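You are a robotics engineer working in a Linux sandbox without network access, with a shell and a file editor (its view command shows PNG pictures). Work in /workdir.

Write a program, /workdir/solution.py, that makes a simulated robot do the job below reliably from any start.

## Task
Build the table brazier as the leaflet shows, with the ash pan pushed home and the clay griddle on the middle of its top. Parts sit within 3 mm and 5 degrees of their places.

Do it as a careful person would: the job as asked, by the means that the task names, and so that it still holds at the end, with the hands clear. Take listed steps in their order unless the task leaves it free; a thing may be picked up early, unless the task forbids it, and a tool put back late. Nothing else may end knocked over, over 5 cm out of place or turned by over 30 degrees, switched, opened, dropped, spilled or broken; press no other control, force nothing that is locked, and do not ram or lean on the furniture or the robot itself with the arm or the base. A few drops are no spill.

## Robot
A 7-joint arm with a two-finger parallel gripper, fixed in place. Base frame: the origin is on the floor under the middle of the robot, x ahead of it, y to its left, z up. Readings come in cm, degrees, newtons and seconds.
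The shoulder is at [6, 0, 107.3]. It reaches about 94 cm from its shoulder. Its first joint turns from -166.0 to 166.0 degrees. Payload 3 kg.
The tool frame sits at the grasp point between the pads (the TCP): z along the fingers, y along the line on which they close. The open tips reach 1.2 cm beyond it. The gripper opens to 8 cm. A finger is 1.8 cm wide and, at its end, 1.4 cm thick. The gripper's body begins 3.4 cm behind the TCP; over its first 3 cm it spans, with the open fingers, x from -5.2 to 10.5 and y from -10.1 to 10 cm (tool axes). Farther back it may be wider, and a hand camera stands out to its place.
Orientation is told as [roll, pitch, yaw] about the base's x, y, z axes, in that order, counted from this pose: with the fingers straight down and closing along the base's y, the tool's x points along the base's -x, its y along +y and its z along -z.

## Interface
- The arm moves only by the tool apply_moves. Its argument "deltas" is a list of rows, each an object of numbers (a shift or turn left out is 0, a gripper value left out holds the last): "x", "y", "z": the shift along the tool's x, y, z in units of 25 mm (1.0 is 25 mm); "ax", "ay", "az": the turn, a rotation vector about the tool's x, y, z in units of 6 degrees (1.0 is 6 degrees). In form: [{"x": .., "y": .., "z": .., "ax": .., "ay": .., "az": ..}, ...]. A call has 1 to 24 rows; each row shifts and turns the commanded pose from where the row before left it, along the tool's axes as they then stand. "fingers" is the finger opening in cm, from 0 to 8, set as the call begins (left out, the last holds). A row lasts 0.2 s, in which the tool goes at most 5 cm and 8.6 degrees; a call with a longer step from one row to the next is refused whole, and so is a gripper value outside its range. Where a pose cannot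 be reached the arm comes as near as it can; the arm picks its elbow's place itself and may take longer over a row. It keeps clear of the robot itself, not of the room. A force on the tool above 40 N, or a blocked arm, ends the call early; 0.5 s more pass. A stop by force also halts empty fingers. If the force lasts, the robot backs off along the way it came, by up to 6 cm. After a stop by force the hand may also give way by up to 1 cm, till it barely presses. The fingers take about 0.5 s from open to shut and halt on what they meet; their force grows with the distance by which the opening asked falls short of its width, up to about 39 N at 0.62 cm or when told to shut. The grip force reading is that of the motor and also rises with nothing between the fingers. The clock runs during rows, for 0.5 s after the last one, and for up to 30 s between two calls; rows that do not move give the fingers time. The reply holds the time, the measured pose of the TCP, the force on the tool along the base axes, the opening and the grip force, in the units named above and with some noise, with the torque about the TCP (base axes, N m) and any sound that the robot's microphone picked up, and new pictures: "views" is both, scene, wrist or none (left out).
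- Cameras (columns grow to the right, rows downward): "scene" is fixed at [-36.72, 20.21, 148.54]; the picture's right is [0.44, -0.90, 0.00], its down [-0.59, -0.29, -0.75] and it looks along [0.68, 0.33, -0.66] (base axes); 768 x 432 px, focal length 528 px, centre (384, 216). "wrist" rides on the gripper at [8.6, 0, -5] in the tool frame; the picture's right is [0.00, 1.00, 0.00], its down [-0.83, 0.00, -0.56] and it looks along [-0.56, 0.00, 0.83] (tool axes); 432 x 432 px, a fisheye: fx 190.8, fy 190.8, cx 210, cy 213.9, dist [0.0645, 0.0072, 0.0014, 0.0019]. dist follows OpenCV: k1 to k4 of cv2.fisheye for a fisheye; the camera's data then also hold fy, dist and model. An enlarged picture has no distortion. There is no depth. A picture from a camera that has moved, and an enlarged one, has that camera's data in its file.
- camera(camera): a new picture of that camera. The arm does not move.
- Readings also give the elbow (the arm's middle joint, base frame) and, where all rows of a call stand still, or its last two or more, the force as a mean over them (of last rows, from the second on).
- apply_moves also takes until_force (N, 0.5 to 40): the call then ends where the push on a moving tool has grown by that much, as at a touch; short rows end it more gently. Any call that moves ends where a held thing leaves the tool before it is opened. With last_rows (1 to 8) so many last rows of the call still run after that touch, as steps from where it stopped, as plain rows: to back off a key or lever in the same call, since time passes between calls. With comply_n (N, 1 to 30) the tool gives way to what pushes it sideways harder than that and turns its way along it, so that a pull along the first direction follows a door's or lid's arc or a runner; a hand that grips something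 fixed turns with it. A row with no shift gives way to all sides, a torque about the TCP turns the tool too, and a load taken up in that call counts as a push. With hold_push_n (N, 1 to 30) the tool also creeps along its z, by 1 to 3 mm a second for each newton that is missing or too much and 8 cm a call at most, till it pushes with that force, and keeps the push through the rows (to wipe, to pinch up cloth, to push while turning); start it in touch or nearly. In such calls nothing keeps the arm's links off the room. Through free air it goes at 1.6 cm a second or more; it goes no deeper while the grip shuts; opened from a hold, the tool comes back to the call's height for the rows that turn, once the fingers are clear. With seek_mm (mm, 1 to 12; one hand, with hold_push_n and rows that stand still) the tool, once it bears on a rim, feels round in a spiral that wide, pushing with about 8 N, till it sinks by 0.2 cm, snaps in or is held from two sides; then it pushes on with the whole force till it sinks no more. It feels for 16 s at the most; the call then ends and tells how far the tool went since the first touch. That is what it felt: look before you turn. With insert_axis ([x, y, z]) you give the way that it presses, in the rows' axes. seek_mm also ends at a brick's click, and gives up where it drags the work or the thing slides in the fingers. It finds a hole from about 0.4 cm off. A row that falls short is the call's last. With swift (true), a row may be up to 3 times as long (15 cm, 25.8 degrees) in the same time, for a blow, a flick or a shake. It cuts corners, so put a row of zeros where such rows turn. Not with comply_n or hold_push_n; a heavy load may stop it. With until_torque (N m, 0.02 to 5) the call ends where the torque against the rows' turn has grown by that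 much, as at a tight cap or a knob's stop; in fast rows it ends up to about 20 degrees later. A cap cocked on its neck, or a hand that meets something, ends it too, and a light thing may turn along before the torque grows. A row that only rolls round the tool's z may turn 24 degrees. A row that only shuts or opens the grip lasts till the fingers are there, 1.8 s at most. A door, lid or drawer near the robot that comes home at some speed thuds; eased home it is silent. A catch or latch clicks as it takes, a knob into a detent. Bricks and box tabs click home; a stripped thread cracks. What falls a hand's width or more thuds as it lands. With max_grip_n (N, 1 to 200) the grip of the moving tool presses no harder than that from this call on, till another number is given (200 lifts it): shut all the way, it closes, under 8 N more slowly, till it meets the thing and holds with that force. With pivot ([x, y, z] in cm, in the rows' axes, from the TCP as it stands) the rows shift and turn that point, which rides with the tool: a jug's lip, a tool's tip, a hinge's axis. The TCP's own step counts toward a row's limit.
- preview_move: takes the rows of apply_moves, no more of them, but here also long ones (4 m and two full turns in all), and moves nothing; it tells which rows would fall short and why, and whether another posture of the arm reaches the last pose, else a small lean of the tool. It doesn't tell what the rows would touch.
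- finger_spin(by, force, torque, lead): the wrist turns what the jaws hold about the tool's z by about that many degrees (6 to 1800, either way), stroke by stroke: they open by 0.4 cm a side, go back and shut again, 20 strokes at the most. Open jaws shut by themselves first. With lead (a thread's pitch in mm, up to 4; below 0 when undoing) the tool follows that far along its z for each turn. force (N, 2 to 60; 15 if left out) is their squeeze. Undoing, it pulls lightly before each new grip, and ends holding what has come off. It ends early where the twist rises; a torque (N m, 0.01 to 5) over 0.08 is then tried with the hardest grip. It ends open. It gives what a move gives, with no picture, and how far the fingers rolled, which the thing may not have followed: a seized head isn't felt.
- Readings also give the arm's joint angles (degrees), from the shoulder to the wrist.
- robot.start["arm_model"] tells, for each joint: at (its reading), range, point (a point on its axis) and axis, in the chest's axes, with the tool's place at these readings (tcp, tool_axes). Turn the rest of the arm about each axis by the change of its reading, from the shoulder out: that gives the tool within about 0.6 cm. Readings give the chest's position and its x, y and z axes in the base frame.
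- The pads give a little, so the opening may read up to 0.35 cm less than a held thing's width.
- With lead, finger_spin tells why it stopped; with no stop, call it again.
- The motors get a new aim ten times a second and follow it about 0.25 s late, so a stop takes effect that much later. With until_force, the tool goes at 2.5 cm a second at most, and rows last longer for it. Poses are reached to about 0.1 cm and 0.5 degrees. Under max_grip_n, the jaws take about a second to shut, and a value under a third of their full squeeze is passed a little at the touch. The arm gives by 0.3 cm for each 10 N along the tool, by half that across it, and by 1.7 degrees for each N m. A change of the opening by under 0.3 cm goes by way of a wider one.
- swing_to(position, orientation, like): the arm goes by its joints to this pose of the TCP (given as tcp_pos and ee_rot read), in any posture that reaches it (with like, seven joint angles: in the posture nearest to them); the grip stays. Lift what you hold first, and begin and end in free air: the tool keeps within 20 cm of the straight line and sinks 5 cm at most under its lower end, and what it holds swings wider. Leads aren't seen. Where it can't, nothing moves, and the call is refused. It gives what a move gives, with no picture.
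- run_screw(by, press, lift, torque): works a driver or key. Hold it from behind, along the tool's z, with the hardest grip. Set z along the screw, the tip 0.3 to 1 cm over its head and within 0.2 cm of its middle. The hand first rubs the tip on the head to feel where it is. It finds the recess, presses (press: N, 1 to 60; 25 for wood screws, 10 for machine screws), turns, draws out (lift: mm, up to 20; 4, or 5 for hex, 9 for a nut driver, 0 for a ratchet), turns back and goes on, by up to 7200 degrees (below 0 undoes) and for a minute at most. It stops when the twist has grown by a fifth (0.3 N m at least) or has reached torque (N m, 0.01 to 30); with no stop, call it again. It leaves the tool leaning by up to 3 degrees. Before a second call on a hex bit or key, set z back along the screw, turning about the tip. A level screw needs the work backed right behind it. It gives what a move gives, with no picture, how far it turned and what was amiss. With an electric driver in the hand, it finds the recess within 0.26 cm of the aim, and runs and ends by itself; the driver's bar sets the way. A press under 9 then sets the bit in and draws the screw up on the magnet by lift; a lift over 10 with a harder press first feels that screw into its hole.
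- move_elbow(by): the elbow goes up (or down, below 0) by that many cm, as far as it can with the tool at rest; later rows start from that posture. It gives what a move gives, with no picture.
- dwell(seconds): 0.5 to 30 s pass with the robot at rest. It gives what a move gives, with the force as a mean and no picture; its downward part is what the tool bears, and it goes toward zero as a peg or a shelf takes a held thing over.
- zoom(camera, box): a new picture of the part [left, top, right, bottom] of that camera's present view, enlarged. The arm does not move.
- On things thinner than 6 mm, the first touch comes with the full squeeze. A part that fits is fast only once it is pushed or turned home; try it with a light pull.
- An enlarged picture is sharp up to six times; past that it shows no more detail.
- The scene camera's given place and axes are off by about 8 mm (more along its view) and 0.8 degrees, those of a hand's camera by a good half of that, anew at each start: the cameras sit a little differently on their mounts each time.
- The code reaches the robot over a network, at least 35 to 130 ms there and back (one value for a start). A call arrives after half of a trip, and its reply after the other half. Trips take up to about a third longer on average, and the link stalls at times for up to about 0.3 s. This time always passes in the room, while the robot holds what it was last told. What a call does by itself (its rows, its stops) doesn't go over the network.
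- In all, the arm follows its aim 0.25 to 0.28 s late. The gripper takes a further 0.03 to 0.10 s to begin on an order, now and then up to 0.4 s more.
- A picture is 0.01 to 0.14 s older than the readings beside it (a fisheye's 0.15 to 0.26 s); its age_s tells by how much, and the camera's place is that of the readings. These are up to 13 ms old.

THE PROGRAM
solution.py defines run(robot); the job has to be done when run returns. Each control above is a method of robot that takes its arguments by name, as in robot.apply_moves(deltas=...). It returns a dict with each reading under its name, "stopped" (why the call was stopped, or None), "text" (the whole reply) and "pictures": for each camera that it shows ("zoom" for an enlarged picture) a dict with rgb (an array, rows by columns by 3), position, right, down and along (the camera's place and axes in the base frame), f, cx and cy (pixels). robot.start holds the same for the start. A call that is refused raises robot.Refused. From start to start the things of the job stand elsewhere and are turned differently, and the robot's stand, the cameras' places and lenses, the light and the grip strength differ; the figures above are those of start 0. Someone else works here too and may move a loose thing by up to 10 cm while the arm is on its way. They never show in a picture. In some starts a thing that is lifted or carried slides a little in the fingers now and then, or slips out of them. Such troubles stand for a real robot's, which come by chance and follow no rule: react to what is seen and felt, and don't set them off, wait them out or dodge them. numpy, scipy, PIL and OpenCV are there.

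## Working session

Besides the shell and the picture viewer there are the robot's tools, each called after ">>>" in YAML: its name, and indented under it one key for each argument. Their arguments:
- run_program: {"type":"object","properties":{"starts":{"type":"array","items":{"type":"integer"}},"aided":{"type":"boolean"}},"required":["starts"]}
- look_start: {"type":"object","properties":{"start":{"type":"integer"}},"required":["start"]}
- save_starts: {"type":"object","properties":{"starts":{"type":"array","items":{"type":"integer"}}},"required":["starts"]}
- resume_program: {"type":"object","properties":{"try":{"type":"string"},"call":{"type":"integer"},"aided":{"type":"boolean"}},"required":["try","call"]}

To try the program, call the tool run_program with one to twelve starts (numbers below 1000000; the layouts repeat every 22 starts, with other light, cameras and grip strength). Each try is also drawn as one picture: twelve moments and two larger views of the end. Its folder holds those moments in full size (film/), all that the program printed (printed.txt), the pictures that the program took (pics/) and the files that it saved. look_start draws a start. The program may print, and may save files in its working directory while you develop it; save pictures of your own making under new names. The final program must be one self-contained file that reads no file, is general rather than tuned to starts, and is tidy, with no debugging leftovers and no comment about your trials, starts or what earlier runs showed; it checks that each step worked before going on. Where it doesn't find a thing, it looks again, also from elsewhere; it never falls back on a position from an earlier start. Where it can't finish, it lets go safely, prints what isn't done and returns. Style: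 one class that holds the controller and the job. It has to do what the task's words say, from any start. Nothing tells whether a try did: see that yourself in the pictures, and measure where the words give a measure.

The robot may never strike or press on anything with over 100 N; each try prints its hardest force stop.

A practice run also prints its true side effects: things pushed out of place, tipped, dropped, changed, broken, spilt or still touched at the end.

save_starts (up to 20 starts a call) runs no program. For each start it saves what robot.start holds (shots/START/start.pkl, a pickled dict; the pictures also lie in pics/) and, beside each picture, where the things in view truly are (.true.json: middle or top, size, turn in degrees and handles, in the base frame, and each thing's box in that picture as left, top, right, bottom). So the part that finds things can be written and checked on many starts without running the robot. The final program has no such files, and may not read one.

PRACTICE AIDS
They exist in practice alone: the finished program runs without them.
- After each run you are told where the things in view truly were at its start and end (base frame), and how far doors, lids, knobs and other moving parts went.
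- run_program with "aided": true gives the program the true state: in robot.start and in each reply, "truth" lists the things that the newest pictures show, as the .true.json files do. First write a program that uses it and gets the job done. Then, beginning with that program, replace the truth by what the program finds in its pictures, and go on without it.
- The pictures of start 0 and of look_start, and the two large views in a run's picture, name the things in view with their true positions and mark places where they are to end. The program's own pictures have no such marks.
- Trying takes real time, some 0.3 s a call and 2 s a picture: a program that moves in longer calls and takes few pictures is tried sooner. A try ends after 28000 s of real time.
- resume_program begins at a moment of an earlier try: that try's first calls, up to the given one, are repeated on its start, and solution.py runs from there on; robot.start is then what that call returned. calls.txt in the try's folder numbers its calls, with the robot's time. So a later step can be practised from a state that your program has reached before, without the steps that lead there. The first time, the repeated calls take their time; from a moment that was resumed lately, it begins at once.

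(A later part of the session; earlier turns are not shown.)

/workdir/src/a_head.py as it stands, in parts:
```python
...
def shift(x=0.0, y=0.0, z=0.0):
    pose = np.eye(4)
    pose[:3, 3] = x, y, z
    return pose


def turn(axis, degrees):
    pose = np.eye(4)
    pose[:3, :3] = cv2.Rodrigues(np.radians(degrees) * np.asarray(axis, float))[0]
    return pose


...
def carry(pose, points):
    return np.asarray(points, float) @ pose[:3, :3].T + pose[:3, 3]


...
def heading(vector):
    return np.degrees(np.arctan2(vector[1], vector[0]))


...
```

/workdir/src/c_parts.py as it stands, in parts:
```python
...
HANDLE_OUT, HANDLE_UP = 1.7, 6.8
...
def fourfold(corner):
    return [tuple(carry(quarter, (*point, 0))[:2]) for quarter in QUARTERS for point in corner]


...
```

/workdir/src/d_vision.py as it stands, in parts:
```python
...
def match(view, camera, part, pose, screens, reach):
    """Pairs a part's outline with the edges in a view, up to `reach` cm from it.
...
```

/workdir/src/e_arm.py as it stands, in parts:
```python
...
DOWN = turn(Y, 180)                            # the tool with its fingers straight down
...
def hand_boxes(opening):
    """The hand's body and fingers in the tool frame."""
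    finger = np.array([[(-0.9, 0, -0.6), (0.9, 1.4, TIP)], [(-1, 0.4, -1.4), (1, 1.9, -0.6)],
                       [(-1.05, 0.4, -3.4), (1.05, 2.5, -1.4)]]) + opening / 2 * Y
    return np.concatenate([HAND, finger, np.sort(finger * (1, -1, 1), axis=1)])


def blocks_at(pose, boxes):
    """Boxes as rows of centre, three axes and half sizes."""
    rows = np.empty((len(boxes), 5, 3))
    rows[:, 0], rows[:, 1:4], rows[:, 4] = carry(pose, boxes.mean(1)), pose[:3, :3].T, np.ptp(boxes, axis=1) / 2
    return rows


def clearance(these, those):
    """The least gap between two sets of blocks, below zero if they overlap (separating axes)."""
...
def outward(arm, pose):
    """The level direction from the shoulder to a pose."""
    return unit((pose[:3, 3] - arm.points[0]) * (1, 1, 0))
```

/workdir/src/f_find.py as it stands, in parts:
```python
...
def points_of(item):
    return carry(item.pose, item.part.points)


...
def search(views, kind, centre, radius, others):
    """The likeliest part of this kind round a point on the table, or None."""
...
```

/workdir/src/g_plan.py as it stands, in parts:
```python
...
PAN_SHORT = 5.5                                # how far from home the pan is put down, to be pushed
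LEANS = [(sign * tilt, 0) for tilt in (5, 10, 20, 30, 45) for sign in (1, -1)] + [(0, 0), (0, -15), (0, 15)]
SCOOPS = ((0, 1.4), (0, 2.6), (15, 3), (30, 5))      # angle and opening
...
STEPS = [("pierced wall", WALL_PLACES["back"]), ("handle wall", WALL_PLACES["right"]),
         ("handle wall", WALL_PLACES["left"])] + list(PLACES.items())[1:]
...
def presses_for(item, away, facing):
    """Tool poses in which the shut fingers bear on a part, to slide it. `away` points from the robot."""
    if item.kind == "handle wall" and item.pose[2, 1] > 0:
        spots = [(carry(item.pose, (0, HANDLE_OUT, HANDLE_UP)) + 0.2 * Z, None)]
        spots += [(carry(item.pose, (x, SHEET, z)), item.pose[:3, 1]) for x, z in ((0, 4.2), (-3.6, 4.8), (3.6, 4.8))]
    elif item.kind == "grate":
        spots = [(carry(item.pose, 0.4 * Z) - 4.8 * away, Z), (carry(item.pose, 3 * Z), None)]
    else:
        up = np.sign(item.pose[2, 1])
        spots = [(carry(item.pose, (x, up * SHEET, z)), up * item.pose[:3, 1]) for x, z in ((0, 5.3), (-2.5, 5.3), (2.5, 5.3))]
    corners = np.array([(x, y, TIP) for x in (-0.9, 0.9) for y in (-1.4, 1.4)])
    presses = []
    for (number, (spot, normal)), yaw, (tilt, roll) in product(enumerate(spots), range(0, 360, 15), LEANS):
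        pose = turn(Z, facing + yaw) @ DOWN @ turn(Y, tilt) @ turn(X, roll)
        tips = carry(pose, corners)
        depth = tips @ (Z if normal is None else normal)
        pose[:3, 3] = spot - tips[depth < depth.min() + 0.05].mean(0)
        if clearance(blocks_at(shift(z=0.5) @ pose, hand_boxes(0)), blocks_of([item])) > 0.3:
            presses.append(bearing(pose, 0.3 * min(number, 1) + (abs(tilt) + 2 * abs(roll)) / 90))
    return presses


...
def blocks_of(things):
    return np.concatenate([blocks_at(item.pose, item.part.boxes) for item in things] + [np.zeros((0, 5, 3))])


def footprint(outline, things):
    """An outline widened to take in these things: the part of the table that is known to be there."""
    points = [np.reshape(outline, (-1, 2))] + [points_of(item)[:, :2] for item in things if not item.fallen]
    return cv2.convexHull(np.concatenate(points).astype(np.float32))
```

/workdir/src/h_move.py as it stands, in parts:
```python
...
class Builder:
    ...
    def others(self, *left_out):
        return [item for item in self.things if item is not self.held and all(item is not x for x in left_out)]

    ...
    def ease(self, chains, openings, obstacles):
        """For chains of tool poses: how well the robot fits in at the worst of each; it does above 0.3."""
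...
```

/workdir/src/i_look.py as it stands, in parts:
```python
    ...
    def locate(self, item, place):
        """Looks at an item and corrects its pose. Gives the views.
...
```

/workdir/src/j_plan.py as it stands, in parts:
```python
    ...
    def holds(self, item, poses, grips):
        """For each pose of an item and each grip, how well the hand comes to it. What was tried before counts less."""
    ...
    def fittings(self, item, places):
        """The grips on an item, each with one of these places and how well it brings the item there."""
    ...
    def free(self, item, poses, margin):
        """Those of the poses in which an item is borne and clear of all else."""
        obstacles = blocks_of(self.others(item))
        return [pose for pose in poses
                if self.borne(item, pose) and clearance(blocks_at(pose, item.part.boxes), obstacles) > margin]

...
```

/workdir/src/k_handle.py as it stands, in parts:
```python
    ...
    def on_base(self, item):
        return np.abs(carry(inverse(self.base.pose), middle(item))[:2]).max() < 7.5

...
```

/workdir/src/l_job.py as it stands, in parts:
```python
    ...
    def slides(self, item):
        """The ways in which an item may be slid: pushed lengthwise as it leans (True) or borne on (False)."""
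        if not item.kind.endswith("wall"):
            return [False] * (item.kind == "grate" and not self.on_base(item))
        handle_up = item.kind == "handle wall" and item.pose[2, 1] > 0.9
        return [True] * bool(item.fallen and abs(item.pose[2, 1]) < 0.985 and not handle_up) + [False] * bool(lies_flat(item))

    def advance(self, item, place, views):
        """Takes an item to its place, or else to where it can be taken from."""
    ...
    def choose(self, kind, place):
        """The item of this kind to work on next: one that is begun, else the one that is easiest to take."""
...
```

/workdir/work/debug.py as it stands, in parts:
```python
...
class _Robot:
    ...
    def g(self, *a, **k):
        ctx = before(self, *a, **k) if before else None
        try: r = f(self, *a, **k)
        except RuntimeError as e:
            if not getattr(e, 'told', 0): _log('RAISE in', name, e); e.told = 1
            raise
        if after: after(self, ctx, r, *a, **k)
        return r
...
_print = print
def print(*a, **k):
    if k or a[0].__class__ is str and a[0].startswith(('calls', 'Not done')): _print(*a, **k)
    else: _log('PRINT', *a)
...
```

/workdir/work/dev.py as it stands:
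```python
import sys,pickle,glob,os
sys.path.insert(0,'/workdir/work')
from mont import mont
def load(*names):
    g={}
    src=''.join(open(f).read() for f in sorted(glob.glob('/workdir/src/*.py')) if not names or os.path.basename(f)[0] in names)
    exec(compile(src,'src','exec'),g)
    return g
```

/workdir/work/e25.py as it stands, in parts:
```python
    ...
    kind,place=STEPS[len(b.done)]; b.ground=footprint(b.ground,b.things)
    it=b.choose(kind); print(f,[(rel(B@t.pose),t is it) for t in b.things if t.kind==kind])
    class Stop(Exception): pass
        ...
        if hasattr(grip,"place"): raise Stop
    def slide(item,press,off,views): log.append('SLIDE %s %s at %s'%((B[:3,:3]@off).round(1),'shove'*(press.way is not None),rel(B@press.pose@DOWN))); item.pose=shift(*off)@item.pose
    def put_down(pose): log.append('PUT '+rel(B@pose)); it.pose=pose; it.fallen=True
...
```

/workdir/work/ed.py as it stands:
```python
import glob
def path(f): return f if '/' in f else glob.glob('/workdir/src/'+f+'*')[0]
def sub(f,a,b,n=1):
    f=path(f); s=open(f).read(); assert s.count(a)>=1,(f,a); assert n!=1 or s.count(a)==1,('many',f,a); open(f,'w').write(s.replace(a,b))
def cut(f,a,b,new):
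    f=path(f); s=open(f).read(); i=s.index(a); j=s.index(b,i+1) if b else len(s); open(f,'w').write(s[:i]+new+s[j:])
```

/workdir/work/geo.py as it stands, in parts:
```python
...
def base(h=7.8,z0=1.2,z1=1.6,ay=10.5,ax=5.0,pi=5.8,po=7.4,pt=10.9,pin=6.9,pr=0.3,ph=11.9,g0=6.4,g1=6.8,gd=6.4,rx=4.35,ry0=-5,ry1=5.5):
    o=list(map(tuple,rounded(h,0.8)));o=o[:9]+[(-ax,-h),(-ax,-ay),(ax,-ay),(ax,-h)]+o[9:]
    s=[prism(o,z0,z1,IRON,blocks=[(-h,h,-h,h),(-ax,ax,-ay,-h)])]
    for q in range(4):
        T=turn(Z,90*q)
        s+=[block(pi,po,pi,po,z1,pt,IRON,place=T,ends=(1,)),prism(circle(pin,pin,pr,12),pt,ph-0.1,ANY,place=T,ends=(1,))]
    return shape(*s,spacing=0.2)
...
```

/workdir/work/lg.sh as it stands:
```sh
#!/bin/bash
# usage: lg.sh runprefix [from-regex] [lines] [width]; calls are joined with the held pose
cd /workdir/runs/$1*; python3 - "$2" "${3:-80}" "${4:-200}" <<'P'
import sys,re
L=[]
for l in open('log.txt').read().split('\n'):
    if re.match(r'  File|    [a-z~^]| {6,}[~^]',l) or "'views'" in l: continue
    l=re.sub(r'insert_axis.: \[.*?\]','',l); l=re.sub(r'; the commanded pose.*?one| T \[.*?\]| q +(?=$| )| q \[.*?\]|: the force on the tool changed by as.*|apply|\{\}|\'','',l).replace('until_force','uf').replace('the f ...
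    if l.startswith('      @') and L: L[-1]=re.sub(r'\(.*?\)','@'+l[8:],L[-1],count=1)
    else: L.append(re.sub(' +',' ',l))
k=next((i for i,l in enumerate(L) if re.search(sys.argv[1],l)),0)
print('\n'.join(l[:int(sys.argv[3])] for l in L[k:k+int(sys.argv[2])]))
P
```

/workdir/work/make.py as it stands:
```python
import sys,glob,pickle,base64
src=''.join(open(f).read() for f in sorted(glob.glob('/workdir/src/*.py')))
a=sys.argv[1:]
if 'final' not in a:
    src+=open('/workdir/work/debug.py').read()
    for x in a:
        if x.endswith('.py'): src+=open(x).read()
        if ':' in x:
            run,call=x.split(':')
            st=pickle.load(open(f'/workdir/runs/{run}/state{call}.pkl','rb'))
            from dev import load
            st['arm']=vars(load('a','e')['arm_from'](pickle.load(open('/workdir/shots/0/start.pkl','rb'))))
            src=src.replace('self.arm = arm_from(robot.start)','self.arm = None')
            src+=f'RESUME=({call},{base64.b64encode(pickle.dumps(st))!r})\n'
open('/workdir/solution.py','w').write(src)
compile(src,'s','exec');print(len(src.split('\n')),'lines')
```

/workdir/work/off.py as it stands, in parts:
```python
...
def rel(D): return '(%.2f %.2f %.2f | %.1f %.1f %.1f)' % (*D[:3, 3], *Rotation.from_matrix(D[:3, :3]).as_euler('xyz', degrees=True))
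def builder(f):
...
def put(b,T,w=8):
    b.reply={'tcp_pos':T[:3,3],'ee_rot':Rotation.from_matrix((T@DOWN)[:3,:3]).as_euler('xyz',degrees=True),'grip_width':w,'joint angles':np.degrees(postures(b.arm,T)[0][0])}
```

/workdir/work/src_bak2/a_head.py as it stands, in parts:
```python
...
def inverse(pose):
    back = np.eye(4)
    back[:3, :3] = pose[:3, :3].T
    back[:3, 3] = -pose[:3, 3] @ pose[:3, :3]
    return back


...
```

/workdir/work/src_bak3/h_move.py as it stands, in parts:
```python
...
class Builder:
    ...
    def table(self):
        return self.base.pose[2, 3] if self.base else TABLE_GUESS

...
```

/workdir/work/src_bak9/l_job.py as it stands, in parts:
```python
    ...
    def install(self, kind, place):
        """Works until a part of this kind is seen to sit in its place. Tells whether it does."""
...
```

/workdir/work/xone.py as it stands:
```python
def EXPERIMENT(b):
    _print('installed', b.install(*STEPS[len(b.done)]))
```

```bash
cd /workdir; sed -i 's/b.choose(kind)/b.choose(kind,place)/' work/e25.py; cat > work/q3.py <<'E'
import glob,re,numpy as np
for f in sorted(glob.glob('/workdir/runs/0[3-6]*/log.txt')):
    r=f.split('/')[3]
    if r[:3] not in ('034','035','041','059','062','063'): continue
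    L=open(f).read().split('\n'); touched=set(); out=[]
    for l in L:
        if l.startswith(('SLIDE','TAKE')): touched.add(l[l.index(' ')+1:l.index(' (')])
        if l.startswith('INSTALL'): touched=set()
        m=re.match(r'REMEASURE (.*) True \((.*?)\) change \((.*?)\)',l)
        if m and m.group(1) not in touched:
            c=[float(x) for x in m.group(3).replace('|','').split()]; p=[float(x) for x in m.group(2).replace('|','').split()]
            if np.hypot(*c[:2])>2.5: out.append('%s by %.1f turn %.0f to (%.0f,%.0f)'%(m.group(1),np.hypot(*c[:2]),c[5],p[0],p[1]))
        m=re.match(r' +BASE \((.*?)\)',l)
        if m:
            c=[float(x) for x in m.group(1).replace('|','').split()]
            if np.hypot(*c[:2])>1.5: out.append('BASE by %.1f'%np.hypot(*c[:2]))
    if out: print(r,out)
E
python3 work/q3.py; cd work; python3 e25.py 063_start529/state214.pkl 063_start524/state81.pkl 063_start524/state93.pkl
```

```text
063_start527 ['ash pan by 3.5 turn 1 to (33,-0)']
063_start529/state214.pkl [('(36.00 21.31 0.06 | -0.0 -0.0 81.6)', True)]
   7s the hand cannot get at the grate
063_start524/state81.pkl [('(2.29 10.30 2.54 | 104.6 -0.2 -167.8)', True)]
   4s SLIDE [-4.  0. -0.]  at (0.81 17.60 4.06 | 0.0 20.0 -90.0) TAKE (-0.00 1.90 7.25 | -0.0 60.0 90.0) open 6.8 scoop 62 short 0.0 cost 0.32 merit 0.4
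063_start524/state93.pkl [('(0.44 10.31 2.45 | 104.8 -0.3 -167.4)', True)]
   3s SLIDE [-2.  0. -0.]  at (-1.09 17.60 3.95 | 0.0 20.0 -90.0) TAKE (-0.00 1.90 7.25 | -0.0 60.0 90.0) open 6.8 scoop 62 short 0.0 cost 0.32 merit 0.3
```

```bash
cd /workdir; cat > work/q3.py <<'E'
import glob,re,numpy as np
for f in sorted(glob.glob('/workdir/runs/0[3-6]*/log.txt')):
    r=f.split('/')[3]
    if r[:3] not in ('034','035','041','059','062','063'): continue
    L=open(f).read().split('\n'); first={}; touched=set(); out=[]; cur=None
    num=lambda s:[float(x) for x in s.replace('|','').split()]
    for l in L:
        m=re.match(r'     ([a-z ]+) \d\.\d\d \((.*?)\)',l)
        if m and not cur: first.setdefault(m.group(1),[]).append(num(m.group(2)))
        if l.startswith(('SLIDE','TAKE')): touched.add(l[l.index(' ')+1:l.index(' (')])
        if l.startswith('INSTALL'): touched=set(); cur=l[8:l.index(' call')]
        m=re.match(r'REMEASURE (.*) True \((.*?)\) change',l)
        if m and m.group(1)==cur and cur not in touched and cur in first:
            p=num(m.group(2)); q=min(first[cur],key=lambda q:np.hypot(q[0]-p[0],q[1]-p[1])); d=np.hypot(q[0]-p[0],q[1]-p[1])
            if d>2: out.append('%s by %.1f (%.0f,%.0f,%.0f)->(%.0f,%.0f,%.0f)'%(cur,d,q[0],q[1],q[5],p[0],p[1],p[5])); touched.add(cur)
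    if out: print(r,out)
E
python3 work/q3.py; work/lg.sh 063_start529 'INSTALL grate' 12 170
```

```text
063_start527 ['handle wall by 2.2 (19,-6,178)->(17,-6,179)', 'draught wall by 2.1 (17,-12,178)->(15,-12,-1)', 'ash pan by 3.4 (33,-4,-147)->(33,-0,-146)']
INSTALL grate call 200 cpu 94
ROUND call 200
 #201 t418.7 15 (29.61 14.64 13.89 | -0.1 -19.9 -16.4) F [0.2, 0.8, 0.5] w 0.0 33.6 
REMEASURE grate True (33.75 13.53 0.04 | -0.0 -0.0 81.8) change (0.14 -0.01 -0.01 | 0.0 -0.0 -0.0) d030_re_grate
SLIDE grate (31.06 10.40 1.67 | 0.0 -5.0 15.0) [-4.2 -4.2 0. ] 
 #204 t426.2 6 {fingers: 0.0} (31.10 10.49 7.74 | -0.1 -5.4 15.2) F [0.3, -0.4, -0.4] w 0.0 34.3
REMEASURE grate False (33.75 13.53 0.04 | -0.0 -0.0 81.8) change (0.00 -0.00 0.00 | 0.0 0.0 -0.0) d031_re_grate
RAISE in slide the grate is no longer where it was
PRINT the grate is no longer where it was
 #207 t429.7 5 {uf: 10, fingers: 1.5} (31.07 10.43 11.68 | -0.1 -5.4 15.1) F [-0.4, -0.9, -0.3] w 1.48 0.2
ROUND call 207
 #208 t431.7 6 (30.69 10.57 13.99 | -0.2 -20.0 44.0) F [-0.2, -0.8, 0.5] w 1.48 0.0
```

```bash
cd /workdir; cat > work/q3.py <<'E'
import glob,re,numpy as np
for f in sorted(glob.glob('/workdir/runs/0[3-6]*/log.txt')):
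    r=f.split('/')[3]
    if r[:3] not in ('034','035','041','059','062','063'): continue
    L=open(f).read().split('\n'); out=[]; last=None
    num=lambda s:[float(x) for x in s.replace('|','').split()]
    for i,l in enumerate(L):
        if l.startswith('PRINT') and 'no longer' in l:
            m=re.match(r'REMEASURE (.*) False \((.*?)\) change',L[i-2]); k=m.group(1); q=num(m.group(2))
            for n in L[i:]:
                m=re.match(r'REMEASURE %s True \((.*?)\) change'%k,n)
                if m:
                    p=num(m.group(1)); out.append('%s by %.1f (%.0f,%.0f,%.0f)->(%.0f,%.0f,%.0f)'%(k,np.hypot(q[0]-p[0],q[1]-p[1]),q[0],q[1],q[5],p[0],p[1],p[5])); break
    if out: print(r,out)
E
python3 work/q3.py
```

```text
041_start410 ['ash pan by 4.2 (39,-4,177)->(38,-8,179)']
059_start508 ['ash pan by 6.7 (36,-5,173)->(39,1,172)']
062_start518 ['ash pan by 5.8 (33,-11,-26)->(34,-5,-23)']
062_start521 ['pot frame by 5.0 (-23,12,90)->(-27,12,94)']
062_start522 ['ash pan by 6.5 (36,-12,7)->(37,-5,5)']
062_start523 ['griddle by 9.2 (-23,-8,92)->(-32,-10,92)']
063_start527 ['pierced wall by 1.3 (16,-8,178)->(15,-9,179)']
063_start529 ['grate by 8.1 (34,14,82)->(36,21,82)']
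063_start532 ['grate by 9.1 (33,12,0)->(36,4,0)']
063_start534 ['grate by 6.7 (36,17,70)->(33,23,74)']
```

```bash
cd /workdir/work; cat > mv.py <<'E'
from off import *
# mv.py KIND N SEED part/parts : the planner on things that were moved
kind,N,seed,part,parts=sys.argv[1],int(sys.argv[2]),int(sys.argv[3]),int(sys.argv[4]),int(sys.argv[5])
states={}
for f in sorted(glob.glob('/workdir/runs/0[56][239]_start5*/log.txt')):
    m=re.search(r'INSTALL %s call (\d+)'%kind,open(f).read())
    if m: states[int(f.split('start')[1][:3])%22]=f[:-7]+'state%s.pkl'%m.group(1)
class Stop(Exception): pass
bad=tot=0
for lay,f in sorted(states.items())[part::parts]:
    rng=np.random.default_rng(seed*100+lay); n=0
    for _ in range(60):
        b,_=builder(f); B=inverse(b.base.pose); put(b,b.base.pose@shift(0,0,25)@DOWN); b.attempts=[]
        place=STEPS[len(b.done)][1]; it=next(t for t in b.things if t.kind==kind); b.ground=footprint(b.ground,b.things)
        a=rng.uniform(0,360); d=rng.uniform(5,10)
        if 'far' in sys.argv: a=heading(outward(b.arm,it.pose))+rng.uniform(-70,70)
        it.pose=shift(*d*turn(Z,a)[:3,0])@it.pose@turn(Z,rng.uniform(-4,4))
        if clearance(blocks_of([it]),blocks_of(b.others(it)))<0.3 or carry(inverse(b.table.pose),points_of(it))[:,1].min()<0: continue
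        b.ground=footprint(b.ground,b.things); log=[]; p0=rel(B@it.pose); r=np.linalg.norm(it.pose[:2,3]-b.arm.points[0][:2])
        def take(item,grip,views):
            log.append('TAKE')
            if hasattr(grip,"place"): raise Stop
        def slide(item,press,off,views): log.append('SLIDE %s'%((B[:3,:3]@off).round(0)[:2])); item.pose=shift(*off)@item.pose
        def put_down(pose): log.append('PUT'); it.pose=pose
        b.take,b.slide,b.put_down=take,slide,put_down; t=time.time(); ok=False
        try:
            for _ in range(4): b.advance(it,place,[])
        except Stop: ok=True
        except RuntimeError as e: log.append('FAIL')
        tot+=1; bad+=not ok
        if not ok or 'all' in sys.argv: print(lay,p0,'r %.0f'%r,'%.0fs'%(time.time()-t),*log,flush=True)
        n+=1
        if n==N: break
print(kind,'bad',bad,'of',tot)
E
(OMP_NUM_THREADS=1 timeout 560 python3 mv.py grate 4 1 0 2 far > o0.txt 2>&1 & OMP_NUM_THREADS=1 timeout 560 python3 mv.py grate 4 1 1 2 far > o1.txt 2>&1; wait); cat o0.txt o1.txt
```

```text
0 (41.00 19.63 0.05 | -0.0 -0.0 162.0) r 95 10s FAIL
0 (33.06 24.24 0.05 | -0.0 -0.0 168.9) r 95 5s FAIL
0 (36.68 23.63 0.05 | -0.0 -0.0 165.9) r 96 9s FAIL
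0 (33.46 23.79 0.05 | -0.0 -0.0 165.6) r 94 7s FAIL
6 (41.05 18.66 0.06 | 0.0 0.0 67.0) r 94 14s FAIL
6 (38.06 21.43 0.06 | 0.0 0.0 66.0) r 94 7s FAIL
6 (41.24 18.27 0.06 | 0.0 0.0 65.9) r 94 8s FAIL
Traceback (most recent call last):
  File "/workdir/work/mv.py", line 14, in <module>
    place=STEPS[len(b.done)][1]; it=next(t for t in b.things if t.kind==kind); b.ground=footprint(b.ground,b.things)
                                    ~~~~^^^^^^^^^^^^^^^^^^^^^^^^^^^^^^^^^^^^^
StopIteration
11 (42.73 16.18 0.08 | -0.0 -0.0 18.2) r 94 9s FAIL
15 (38.27 28.28 0.06 | 0.0 0.0 113.8) r 95 6s FAIL
15 (36.11 26.55 0.06 | 0.0 0.0 110.6) r 93 8s FAIL
15 (38.45 25.27 0.06 | 0.0 0.0 112.7) r 93 23s FAIL
17 (35.80 22.81 0.03 | 0.0 0.0 94.7) r 94 5s FAIL
17 (34.69 23.93 0.03 | 0.0 0.0 94.9) r 94 5s FAIL
17 (31.85 25.20 0.03 | 0.0 0.0 94.3) r 93 4s FAIL
17 (30.69 26.57 0.03 | 0.0 0.0 98.5) r 94 4s FAIL
grate bad 8 of 40
```

```bash
cd /workdir/work; cat > p1.py <<'E'
from ed import *
sub('g','''        spots = [(carry(item.pose, 0.4 * Z) - 4.8 * away, Z), (carry(item.pose, 3 * Z), None)]
''','''        rim = sorted(carry(item.pose, [(*spot, 0.4) for spot in fourfold([(5.6, 0), (5.6, 2.8), (5.2, 5.2), (2.8, 5.6)])]),
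                     key=away.dot)
        spots = [(carry(item.pose, 0.4 * Z) - 4.8 * away, Z), (carry(item.pose, 3 * Z), None)] + [(spot, Z) for spot in rim[:4]]
''')
sub('g','for tilt in (5, 10, 20, 30, 45) for sign','for tilt in (5, 10, 20, 30, 37, 44) for sign')
sub('/workdir/work/mv.py',"it=next(t for t in b.things if t.kind==kind);","it=next((t for t in b.things if t.kind==kind),None)\n        if it is None: break\n       ")
E
python3 p1.py; python3 e25.py 063_start529/state214.pkl; (OMP_NUM_THREADS=1 timeout 540 python3 mv.py grate 4 1 0 2 far > o0.txt 2>&1 & OMP_NUM_THREADS=1 timeout 540 python3 mv.py grate 4 1 1 2 far > o1.txt 2>&1; wait); cat o0.txt o1.txt
```

```text
063_start529/state214.pkl [('(36.00 21.31 0.06 | -0.0 -0.0 81.6)', True)]
   6s SLIDE [ -6.  -10.4  -0. ]  at (30.05 19.21 1.91 | 0.0 44.0 -90.0) TAKE (-0.03 0.00 2.72 | 0.0 -5.0 0.0) open 3.0 scoop 0 short 0.0 cost 0.08 merit 1.5
0 (41.00 19.63 0.05 | -0.0 -0.0 162.0) r 95 25s FAIL
0 (36.68 23.63 0.05 | -0.0 -0.0 165.9) r 96 19s FAIL
grate bad 2 of 36
17 (30.69 26.57 0.03 | 0.0 0.0 98.5) r 94 13s FAIL
grate bad 1 of 40
```

```bash
cd /workdir/work; python3 make.py 063_start529:214 xone.py; (OMP_NUM_THREADS=1 timeout 540 python3 mv.py 'ash pan' 6 1 0 1 > o0.txt 2>&1 & (OMP_NUM_THREADS=1 timeout 270 python3 mv.py 'pot frame' 4 1 0 1; OMP_NUM_THREADS=1 timeout 270 python3 mv.py 'griddle' 4 1 0 1 ) > o1.txt 2>&1; wait); cat o0.txt o1.txt
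```

```text
2246 lines
14 (48.02 -3.88 0.04 | 0.0 0.0 171.7) r 86 0s FAIL
21 (41.99 -2.29 0.02 | 0.0 0.0 -145.9) r 84 0s FAIL
21 (42.04 -2.11 0.02 | 0.0 0.0 -149.7) r 84 0s FAIL
21 (38.83 2.85 0.02 | 0.0 0.0 -150.7) r 85 0s FAIL
21 (40.85 -4.66 0.02 | 0.0 0.0 -148.8) r 81 0s FAIL
ash pan bad 5 of 120
pot frame bad 0 of 80
griddle bad 0 of 80
```

>>> resume_program:
  try: "063_start529"
  call: 214

```text
start 529: the program ran to its end; ended at 563 s after 51 calls; force stops 0; side effects: none; picture: runs/065_start529/film.png
truly, at the start (base frame, cm): pierced wall middle [51.4, 36.1, 79.3], turned -3.0 degrees; handle wall middle [48.0, 56.4, 75.5], turned -115.0 degrees; handle wall middle [51.7, 43.9, 79.3], turned -3.0 degrees; draught wall middle [51.2, 32.7, 79.3], turned -3.0 degrees; ash pan middle [69.6, 36.3, 75.7], turned -6.0 degrees; fire grate middle [67.2, 59.0, 75.5], turned 82.0 degrees; pot frame middle [5.7, 60.2, 75.0], turned -90.0 degrees; clay griddle middle [13.0, 39.0, 75.5], turned 20.0 degrees; ring bracket middle [-11.1, 47.6, 75.7], turned 4.0 degrees; hinge fork middle [-10.7, 37.5, 76.8], turned 0.0 degrees; brazier base middle [33.5, 44.1, 79.9], turned 0.0 degrees; column sleeve middle [-20.0, 38.5, 77.7], turned 0.0 degrees
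truly, at the end (base frame, cm): pierced wall middle [33.4, 52.0, 80.3], turned 0.0 degrees; handle wall middle [26.7, 45.5, 80.3], turned 90.0 degrees; handle wall middle [40.2, 45.5, 80.3], turned -90.0 degrees; draught wall middle [33.6, 38.9, 80.3], turned 0.0 degrees; ash pan middle [33.6, 43.4, 77.5], turned 0.0 degrees; fire grate middle [33.5, 45.4, 81.1], turned -180.0 degrees; pot frame middle [5.7, 60.2, 75.0], turned -90.0 degrees; clay griddle middle [13.0, 39.0, 75.5], turned 20.0 degrees; brazier base middle [33.5, 44.1, 79.9], turned 0.0 degrees; wall rack middle [51.5, 38.9, 75.1], turned -2.0 degrees; brazier leaflet middle [36.5, 75.4, 87.3], turned 0.0 degrees
installed True
calls 265 t 563.0 real 92 cpu 31
```

```bash
cd /workdir/work; cat > p1.py <<'E'
from ed import *
sub('g','''    if item.kind == "handle wall" and item.pose[2, 1] > 0:
        spots = [(carry(item.pose, (0, HANDLE_OUT''','''    solid = blocks_of([item])
    if item.kind == "ash pan":
        spots, solid = [(carry(item.pose, (0, y, 0.1)), Z) for y in (6, 8.5)], blocks_at(item.pose, PAN_SIDES)
    elif item.kind == "handle wall" and item.pose[2, 1] > 0:
        spots = [(carry(item.pose, (0, HANDLE_OUT''')
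sub('g','hand_boxes(0)), blocks_of([item])) > 0.3:\n            presses','hand_boxes(0)), solid) > 0.3:\n            presses')
sub('g','''LEANS = [''','''PAN_SIDES = np.array([[(-4, 0, 0), (-3.5, 12, 2.3)], [(3.5, 0, 0), (4, 12, 2.3)], [(-4, 11.5, 0), (4, 12, 2.3)],
                      [(-4.8, -2.7, 0), (4.8, 0.3, 3.4)]])
LEANS = [''')
sub('l','''[False] * (item.kind == "grate" and not self.on_base(item))''','''[False] * (item.kind in ("grate", "ash pan") and not self.on_base(item))''')
E
python3 p1.py; (OMP_NUM_THREADS=1 timeout 540 python3 mv.py 'ash pan' 6 1 0 2 all > o0.txt 2>&1 & OMP_NUM_THREADS=1 timeout 540 python3 mv.py 'ash pan' 6 1 1 2 all > o1.txt 2>&1; wait); cat o0.txt o1.txt | grep -v 's TAKE$'
```

```text
2 (39.68 1.60 0.11 | 0.0 -0.0 175.1) r 81 2s TAKE PUT TAKE
2 (32.97 2.94 0.11 | 0.0 -0.0 172.2) r 77 4s TAKE PUT TAKE
2 (35.70 0.43 0.11 | 0.0 -0.0 171.2) r 77 3s TAKE PUT TAKE
2 (45.05 -5.43 0.11 | 0.0 -0.0 169.8) r 81 2s TAKE PUT TAKE
2 (40.32 1.32 0.11 | 0.0 -0.0 168.9) r 81 3s TAKE PUT TAKE
2 (41.20 -0.10 0.11 | 0.0 -0.0 172.4) r 81 2s TAKE PUT TAKE
4 (40.77 -7.20 0.10 | -0.0 -0.0 -0.3) r 70 2s TAKE PUT TAKE
12 (40.11 -5.01 0.02 | 0.0 0.0 -22.5) r 70 2s SLIDE [-3. -5.] TAKE
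12 (30.46 -5.71 0.02 | 0.0 0.0 -22.8) r 62 2s SLIDE [ 4. -4.] TAKE
12 (35.12 -6.34 0.02 | 0.0 0.0 -25.0) r 66 2s TAKE PUT TAKE
14 (43.37 -0.01 0.04 | 0.0 0.0 171.1) r 84 2s TAKE PUT TAKE
14 (48.02 -3.88 0.04 | 0.0 0.0 171.7) r 86 10s SLIDE [-7. -4.] TAKE PUT TAKE
14 (45.47 -6.04 0.04 | 0.0 0.0 175.0) r 83 2s TAKE PUT TAKE
14 (40.08 2.60 0.04 | 0.0 0.0 175.1) r 83 3s TAKE PUT TAKE
14 (44.29 -3.34 0.04 | 0.0 0.0 177.4) r 83 3s TAKE PUT TAKE
14 (44.44 -3.89 0.04 | 0.0 0.0 176.8) r 83 3s TAKE PUT TAKE
ash pan bad 0 of 60
11 (38.79 0.47 0.10 | 0.0 0.0 168.6) r 81 3s TAKE PUT TAKE
11 (37.63 1.99 0.10 | 0.0 0.0 170.2) r 81 3s TAKE PUT TAKE
11 (41.69 -0.97 0.10 | 0.0 0.0 167.7) r 82 3s TAKE PUT TAKE
11 (40.15 -0.41 0.10 | 0.0 0.0 168.1) r 81 3s TAKE PUT TAKE
11 (37.01 0.85 0.10 | 0.0 0.0 165.9) r 79 3s TAKE PUT TAKE
11 (40.55 0.30 0.10 | 0.0 0.0 168.4) r 82 3s TAKE PUT TAKE
21 (41.99 -2.29 0.02 | 0.0 0.0 -145.9) r 84 2s SLIDE [-6.  0.] TAKE
21 (42.04 -2.11 0.02 | 0.0 0.0 -149.7) r 84 2s SLIDE [-6. -2.] TAKE
21 (38.83 2.85 0.02 | 0.0 0.0 -150.7) r 85 2s SLIDE [-5. -3.] TAKE
21 (40.85 -4.66 0.02 | 0.0 0.0 -148.8) r 81 3s SLIDE [-2. -1.] TAKE
ash pan bad 0 of 60
```

```bash
cd /workdir/work; sed 's/d=rng.uniform(5,10)/d=0/; s/rng.uniform(-4,4)/0/; s/<0.3 or/<-3 or/' mv.py > mv0.py; OMP_NUM_THREADS=1 timeout 540 python3 mv0.py 'ash pan' 1 1 0 1 all | grep -v 's TAKE$'; grep -h 'INSTALL ash' ../runs/063_start527/log.txt; cat > xpan.py <<'E'
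def EXPERIMENT(b):
    kind, place = STEPS[len(b.done)]
    it = b.choose(kind, place); views = b.locate(it, place)
    away = outward(b.arm, it.pose)
    presses = presses_for(it, away, heading(b.base.pose[:3, 0]))
    off = b.base.pose[:3, :3] @ np.array([9., 0, 0])
    merits = b.ease([[p.pose, shift(*off) @ p.pose] for p in presses], 0, blocks_of(b.others(it)))
    p = max(zip(presses, merits), key=lambda x: min(x[1], 0.5) - x[0].cost / 10)[0]
    b.slide(it, p, off, views)
    _print('installed', b.install(kind, place))
E
python3 make.py 063_start527:223 xpan.py
```

```text
2 (35.45 -5.11 0.11 | 0.0 -0.0 172.5) r 73 3s TAKE PUT TAKE
11 (35.46 -4.34 0.10 | 0.0 0.0 168.5) r 75 3s TAKE PUT TAKE
12 (33.25 -11.17 0.02 | 0.0 0.0 -24.9) r 61 2s TAKE PUT TAKE
14 (38.89 -3.68 0.04 | 0.0 0.0 175.0) r 78 3s TAKE PUT TAKE
ash pan bad 0 of 20
INSTALL ash pan call 223 cpu 146
2259 lines
```

>>> resume_program:
  try: "063_start527"
  call: 223

```text
start 527: the program ran to its end; ended at 689 s after 92 calls; force stops 0; side effects: none; picture: runs/066_start527/film.png
truly, at the start (base frame, cm): pierced wall middle [46.0, 46.4, 79.3], turned -2.0 degrees; handle wall middle [47.3, 49.5, 79.3], turned 178.0 degrees; handle wall middle [40.7, 65.5, 75.5], turned -77.0 degrees; draught wall middle [45.9, 43.1, 79.3], turned -2.0 degrees; ash pan middle [64.5, 47.9, 75.7], turned -147.0 degrees; fire grate middle [56.0, 66.6, 75.5], turned 85.0 degrees; pot frame middle [6.6, 67.5, 75.0], turned 0.0 degrees; clay griddle middle [6.1, 45.3, 75.5], turned 44.0 degrees; brazier base middle [28.5, 54.1, 79.9], turned 0.0 degrees; wall rack middle [46.1, 49.2, 75.1], turned -2.0 degrees
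truly, at the end (base frame, cm): pierced wall middle [28.5, 62.2, 80.3], turned 0.0 degrees; handle wall middle [35.3, 55.6, 80.3], turned -90.0 degrees; handle wall middle [21.8, 55.5, 80.3], turned 90.0 degrees; draught wall middle [28.5, 48.9, 80.3], turned 0.0 degrees; ash pan middle [28.5, 53.3, 77.5], turned 0.0 degrees; fire grate middle [56.0, 66.6, 75.5], turned 85.0 degrees; pot frame middle [6.6, 67.5, 75.0], turned 0.0 degrees; clay griddle middle [6.1, 45.3, 75.5], turned 44.0 degrees; brazier base middle [28.5, 54.2, 79.9], turned 0.0 degrees; wall rack middle [44.0, 49.3, 75.1], turned -1.0 degrees; brazier leaflet middle [31.5, 85.4, 87.3], turned 0.0 degrees
installed True
calls 315 t 689.0 real 120 cpu 32
```

```bash
cd /workdir; work/lg.sh 066_start527 'REMEASURE' 200 170 | grep -E '^(SLIDE|REMEASURE|TAKE|PRINT|SIGHT)|hold_push' | cut -c1-170
```

```text
REMEASURE ash pan True (32.60 -0.48 0.02 | 0.0 0.0 -146.1) change (-1.32 -3.25 0.00 | -0.0 -0.0 1.2) d001_re_ash_pan
SLIDE ash pan (36.34 -5.24 1.51 | -0.0 -20.0 30.0) [ 9. -0. -0.] 
REMEASURE ash pan True (32.62 -0.49 0.01 | 0.0 0.0 -146.1) change (-0.02 0.02 -0.01 | -0.0 -0.0 0.0) d002_re_ash_pan
 #233 t521.3 3 {hold_push_n: 7, } (36.43 -5.23 1.85 | 0.2 -20.1 30.0) F [-2.03, -1.69, 6.03] w 0.0 16.6
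 #234 t526.5 23 {hold_push_n: 7, } (45.51 -5.35 1.82 | 0.4 -20.1 30.1) F [-3.5, -2.2, 7.0] w 0.0 16.3 
REMEASURE ash pan True (40.30 -1.47 0.02 | 0.0 0.0 -132.4) change (1.69 -0.08 0.01 | 0.0 -0.0 13.7) d003_re_ash_pan
SLIDE ash pan (45.13 -5.29 1.51 | -0.0 -20.0 30.0) [-3.9 -1. 0. ] 
REMEASURE ash pan True (40.35 -1.48 0.01 | 0.0 0.0 -132.4) change (-0.02 0.04 -0.01 | 0.0 -0.0 -0.0) d004_re_ash_pan
 #244 t542.3 3 {hold_push_n: 7, } (45.32 -5.32 1.85 | 0.1 -20.3 29.7) F [-1.94, -1.12, 6.04] w 0.0 16.1
 #245 t545.1 11 {hold_push_n: 7, } (41.49 -6.35 1.87 | -0.0 -20.5 29.8) F [0.5, 1.0, 7.5] w 0.0 16.1 
REMEASURE ash pan True (37.26 -1.96 0.01 | 0.0 0.0 -137.5) change (-0.83 0.13 -0.00 | -0.0 -0.0 -5.1) d005_re_ash_pan
SLIDE ash pan (41.91 -6.04 1.40 | -0.0 -10.0 30.0) [-2. 0. 0.] 
REMEASURE ash pan True (37.31 -1.96 0.00 | 0.0 0.0 -137.3) change (-0.03 0.03 -0.01 | 0.0 -0.0 0.2) d006_re_ash_pan
 #255 t563.2 3 {hold_push_n: 7, } (42.08 -5.82 1.79 | -0.0 -10.3 30.1) F [-2.13, -1.27, 6.76] w 0.0 15.8
 #256 t564.8 5 {hold_push_n: 7, } (40.26 -5.80 1.77 | -0.0 -10.6 30.1) F [1.0, 0.2, 7.8] w 0.0 15.8
REMEASURE ash pan True (35.62 -1.89 -0.00 | 0.0 0.0 -137.7) change (-0.05 0.02 -0.00 | 0.0 0.0 -0.4) d007_re_ash_pan
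TAKE ash pan (-0.00 -1.60 1.60 | 0.0 -0.0 90.0) open 3.3 scoop 0 short 0.0
REMEASURE ash pan True (35.63 -1.88 -0.00 | 0.0 0.0 -137.7) change (-0.02 -0.00 -0.00 | 0.0 0.0 0.0) d008_re_ash_pan
SIGHT ash pan base (-0.00 -0.00 -0.00 | -0.0 0.0 -0.0) item (35.44 -1.71 0.72 | -3.2 -0.2 -137.7) from grip (0.16 -0.04 2.18 | 0.2 3.4 0.1) [0.82/119] d009_sight_ash_pan
PRINT the ash pan has slid towards the finger tips
REMEASURE rack True (17.68 -6.36 0.01 | 0.0 -0.0 -1.0) change (0.05 -0.05 -0.00 | 0.0 0.0 0.6) d010_re_rack
REMEASURE grate True (27.49 10.96 0.01 | -0.0 -0.0 84.8) change (0.00 0.05 -0.00 | -0.0 0.0 0.1) d011_re_grate
REMEASURE ash pan True (35.55 -1.65 0.02 | 0.0 0.0 -137.5) change (-0.02 0.05 -0.00 | 0.0 0.0 -0.3) d013_re_ash_pan
TAKE ash pan (-0.00 -1.67 1.78 | 0.0 -14.0 90.0) open 3.3 scoop 0 short 0.0
REMEASURE ash pan True (35.55 -1.64 0.01 | 0.0 0.0 -137.4) change (-0.01 -0.00 -0.00 | 0.0 0.0 0.0) d014_re_ash_pan
SIGHT ash pan base (0.00 0.00 0.00 | 0.0 0.0 -0.0) item (35.54 -1.72 2.89 | 0.4 0.2 -137.3) from grip (-0.07 -0.04 -0.05 | 0.2 -0.3 -0.1) [0.84/105] d015_sight_ash_pan
SIGHT ash pan base (0.00 0.00 -0.00 | 0.0 0.0 -0.0) item (0.01 -19.48 2.12 | -0.5 0.1 -0.4) from grip (-0.04 -0.03 -0.08 | 0.2 -0.1 0.0) [0.83/105, 0.81/105, 0.76/114] d0
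REMEASURE ash pan True (0.00 -12.20 1.62 | -0.3 0.2 0.0) change (0.00 -0.00 -0.18 | -0.3 0.2 0.0) d017_re_ash_pan
REMEASURE ash pan True (-0.05 -6.87 1.81 | 0.1 0.2 0.3) change (-0.05 0.09 0.01 | 0.1 0.2 0.3) d018_re_ash_pan
```

```bash
cd /workdir/work; cat > q4.py <<'E'
from off import *
b,_=builder('/workdir/runs/'+sys.argv[1]); B=inverse(b.base.pose); put(b,b.base.pose@shift(0,0,25)@DOWN); b.attempts=[]
kind,place=STEPS[len(b.done)]; b.ground=footprint(b.ground,b.things); it=b.choose(kind,place)
for t in b.things: print(t.kind,rel(B@t.pose))
grips=[g for g in b.fittings(it,[place]) if g.merit>0.3 and not g.short]
grips=list({np.array([g.pose]+g.rise).tobytes():g for g in grips}.values()); print(len(grips)); t=time.time()
print('    ',*['%3d'%x for x in range(-24,37,2)])
for y in range(4,-13,-2):
    row=[]
    for x in range(-24,37,2):
        p=shift(*b.base.pose[:3,:3]@(x,y,0))@it.pose
        row.append('%3d'%(10*max(b.holds(it,[p],grips).max(),0)) if b.free(it,[p],0.6) else '  .')
    print('%4d'%y,*row)
print(time.time()-t)
E
python3 q4.py 063_start524/state81.pkl; cd ..; work/lg.sh 063_start524 'ROUND call 81' 200 150 | grep -E '^(SLIDE|REMEASURE handle|TAKE|PRINT)'
```

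```text
base (-0.00 0.00 0.00 | 0.0 0.0 0.0)
leaflet (3.06 20.34 0.58 | 60.5 -0.0 -0.1)
pot frame (-22.46 12.02 0.03 | -0.0 -0.0 -0.1)
griddle (-20.50 -6.42 0.03 | -0.0 -0.0 20.3)
draught wall (19.24 -10.47 0.83 | 0.4 -0.0 179.4)
handle wall (2.29 10.30 2.54 | 104.6 -0.2 -167.8)
rack (19.39 -4.39 0.03 | -0.0 -0.0 -0.6)
grate (24.41 11.81 0.03 | -0.0 0.0 91.6)
ash pan (34.31 -11.84 0.03 | -0.0 -0.0 -23.2)
27
     -24 -22 -20 -18 -16 -14 -12 -10  -8  -6  -4  -2   0   2   4   6   8  10  12  14  16  18  20  22  24  26  28  30  32  34  36
   4   .   .   .   .   .   .   .   .   .   .   .   .   .   .   .   .   .   .   .   .   .   .   .   .   .   .   .   .   .   .   .
   2   .   .   .   .   .   .   .   .   .   .   .   .   .   .   .   .   .   .   .   .   .   .   .   .   .   .   .   .   .   .   .
   0   .   .   .   .   .   .   .   .   .   .   .   .   .   .   .   .   .   .   .   .   .   .   .   .   .   .   .   .   .   .   .
  -2   .   .   .   .   .   .   .   .   .   .   .   .   .   .   .   .   .   .   .   .   .   .   .   .   .   .   .   .   .   .   .
  -4   .   .   .   .   .   .   .   .   .   .   .   .   .   .   .   .   .   .   .   .   .   .   .   .   .   .   .   .   .   .   .
  -6   .   .   .   .   .   .   .   .   .   .   .   .   .   .   .   .   .   .   .   .   .   .   .   .   .   .   .   .   .   .   .
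  -8   .   .   .   .   .   .   .   .   .   .   .   .   .   .   .   .   .   .   .   .   .   .   .   .   .   .   .   .   .   .   .
 -10   .   .   .   .   .   .   .   .   .   .   .   .   .   .   .   .   .   .   .   .   .   .   .   .   .   .   .   .   .   .   .
 -12   .   .   .   .   .   .   .   .   .   .   .   .   .   .   .   .   .   .   .   .   .   .   .   .   .   .   .   .   .   .   .
0.07076883316040039
REMEASURE handle wall True (2.29 10.29 2.48 | 105.4 -0.2 -167.4) change (0.01 -0.06 0.01 | 0.8 0.4 -0.1) d011_re_handle_wall
SLIDE handle wall (0.75 17.58 3.90 | 0.0 20.0 -90.0) [-2. 0. -0.] 
REMEASURE handle wall True (2.30 10.27 2.45 | 104.8 -0.3 -167.4) change (-0.01 -0.03 -0.01 | -0.6 -0.0 0.1) d012_re_handle_wall
REMEASURE handle wall True (1.03 10.47 2.47 | 105.3 -0.2 -165.4) change (-0.61 0.03 0.02 | 0.5 1.9 -0.6) d013_re_handle_wall
SLIDE handle wall (-0.74 17.70 3.90 | 0.0 20.0 -90.0) [-0.5 -1.9 -0. ] 
REMEASURE handle wall True (1.02 10.45 2.45 | 104.6 -0.3 -165.4) change (0.01 -0.02 -0.01 | -0.7 -0.0 0.1) d014_re_handle_wall
REMEASURE handle wall True (0.75 9.02 2.48 | 105.3 -0.2 -163.4) change (-0.36 0.11 0.29 | 0.7 1.9 -0.6) d015_re_handle_wall
SLIDE handle wall (-1.26 16.19 3.92 | 0.0 20.0 -90.0) [-3.9 1. -0. ] 
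REMEASURE handle wall True (0.76 9.01 2.46 | 104.9 -0.1 -163.4) change (-0.01 -0.03 -0.01 | -0.4 -0.0 -0.1) d016_re_handle_wall
REMEASURE handle wall True (-1.94 10.23 2.46 | 105.3 -0.1 -160.1) change (-1.01 -0.02 -0.06 | 0.3 3.2 -0.9) d017_re_handle_wall
SLIDE handle wall (-4.33 17.27 3.89 | 0.0 20.0 -90.0) [8. 0. 0.] 
REMEASURE handle wall True (-1.93 10.22 2.44 | 104.6 -0.2 -160.1) change (-0.00 -0.02 -0.01 | -0.7 -0.0 0.1) d018_re_handle_wall
REMEASURE handle wall True (4.48 10.43 2.46 | 105.5 -0.1 -166.6) change (1.40 0.18 0.62 | 0.8 -6.3 1.5) d019_re_handle_wall
SLIDE handle wall (2.86 17.69 3.87 | 0.0 20.0 -90.0) [-3.5 -2. -0. ] 
REMEASURE handle wall True (4.50 10.40 2.42 | 104.8 0.0 -166.6) change (-0.01 -0.04 -0.01 | -0.7 -0.0 -0.1) d020_re_handle_wall
REMEASURE handle wall True (1.94 9.12 2.47 | 105.3 -0.2 -162.6) change (-0.89 0.17 0.43 | 0.5 3.9 -0.8) d021_re_handle_wall
PRINT the hand cannot get at the handle wall
REMEASURE handle wall True (1.91 9.12 2.47 | 105.3 -0.1 -162.6) change (0.03 -0.00 0.01 | -0.1 -0.0 -0.1) d022_re_handle_wall
PRINT the hand cannot get at the handle wall
REMEASURE handle wall True (1.93 9.13 2.45 | 105.3 -0.1 -162.6) change (-0.01 -0.02 0.00 | 0.0 0.0 0.0) d023_re_handle_wall
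PRINT the hand cannot get at the handle wall
REMEASURE handle wall True (1.92 9.13 2.46 | 105.3 -0.0 -162.6) change (0.00 0.01 0.01 | -0.0 -0.0 -0.0) d024_re_handle_wall
PRINT the hand cannot get at the handle wall
REMEASURE handle wall True (1.91 9.12 2.45 | 105.3 -0.0 -162.6) change (0.01 -0.01 -0.01 | 0.0 -0.0 0.0) d025_re_handle_wall
PRINT the hand cannot get at the handle wall
```

```bash
cd /workdir/work; sed -i 's/b.free(it,\[p\],0.6)/b.free(it,[p],min(0.8,clearance(blocks_of([it]),blocks_of(b.others(it))))-0.2)/; s/^print(.    .,/print([(t.kind,round(clearance(blocks_of([it]),blocks_of([t])),1)) for t in b.others(it)]); print("    ",/' q4.py; python3 q4.py 063_start524/state81.pkl | tail -13
```

```text
27
[('base', 1.1), ('leaflet', 0.3), ('pot frame', 4.0), ('griddle', 4.0), ('draught wall', 4.0), ('rack', 4.0), ('grate', 4.0), ('ash pan', 4.0)]
     -24 -22 -20 -18 -16 -14 -12 -10  -8  -6  -4  -2   0   2   4   6   8  10  12  14  16  18  20  22  24  26  28  30  32  34  36
   4   .   .   .   .   .   .   .   .   .   .   .   .   .   .   .   .   .   .   .   .   .   .   .   .   .   .   .   .   .   .   .
   2   .   .   .   .   .   .   .   .   .   .   .   .   .   .   .   .   .   .   .   .   .   .   .   .   .   .   .   .   .   .   .
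   0   .   .   .   .   .   .   .   .   4   4   4   1   0   1   0   0   0   0   0   .   .   .   .   .   .   .   .   .   .   .   .
  -2   .   .   .   .   .   .   .   .   3   4   .   .   2   1   0   0   .   .   .   .   .   .   .   .   .   .   .   .   .   .   .
  -4   .   .   .   .   .   .   .   .   .   .   .   .   .   .   .   .   .   .   .   .   .   .   .   .   .   .   .   .   .   .   .
  -6   .   .   .   .   .   .   .   .   .   .   .   .   .   .   .   .   .   .   .   .   .   .   .   .   .   .   .   .   .   .   .
  -8   .   .   .   .   .   .   .   .   .   .   .   .   .   .   .   .   .   .   .   .   .   .   .   .   .   .   .   .   .   .   .
 -10   .   .   .   .   .   .   .   .   .   .   .   .   .   .   .   .   .   .   .   .   .   .   .   .   .   .   .   .   .   .   .
 -12   .   .   .   .   .   .   .   .   .   .   .   .   .   .   .   .   .   .   .   .   .   .   .   .   .   .   .   .   .   .   .
0.6824479103088379
```

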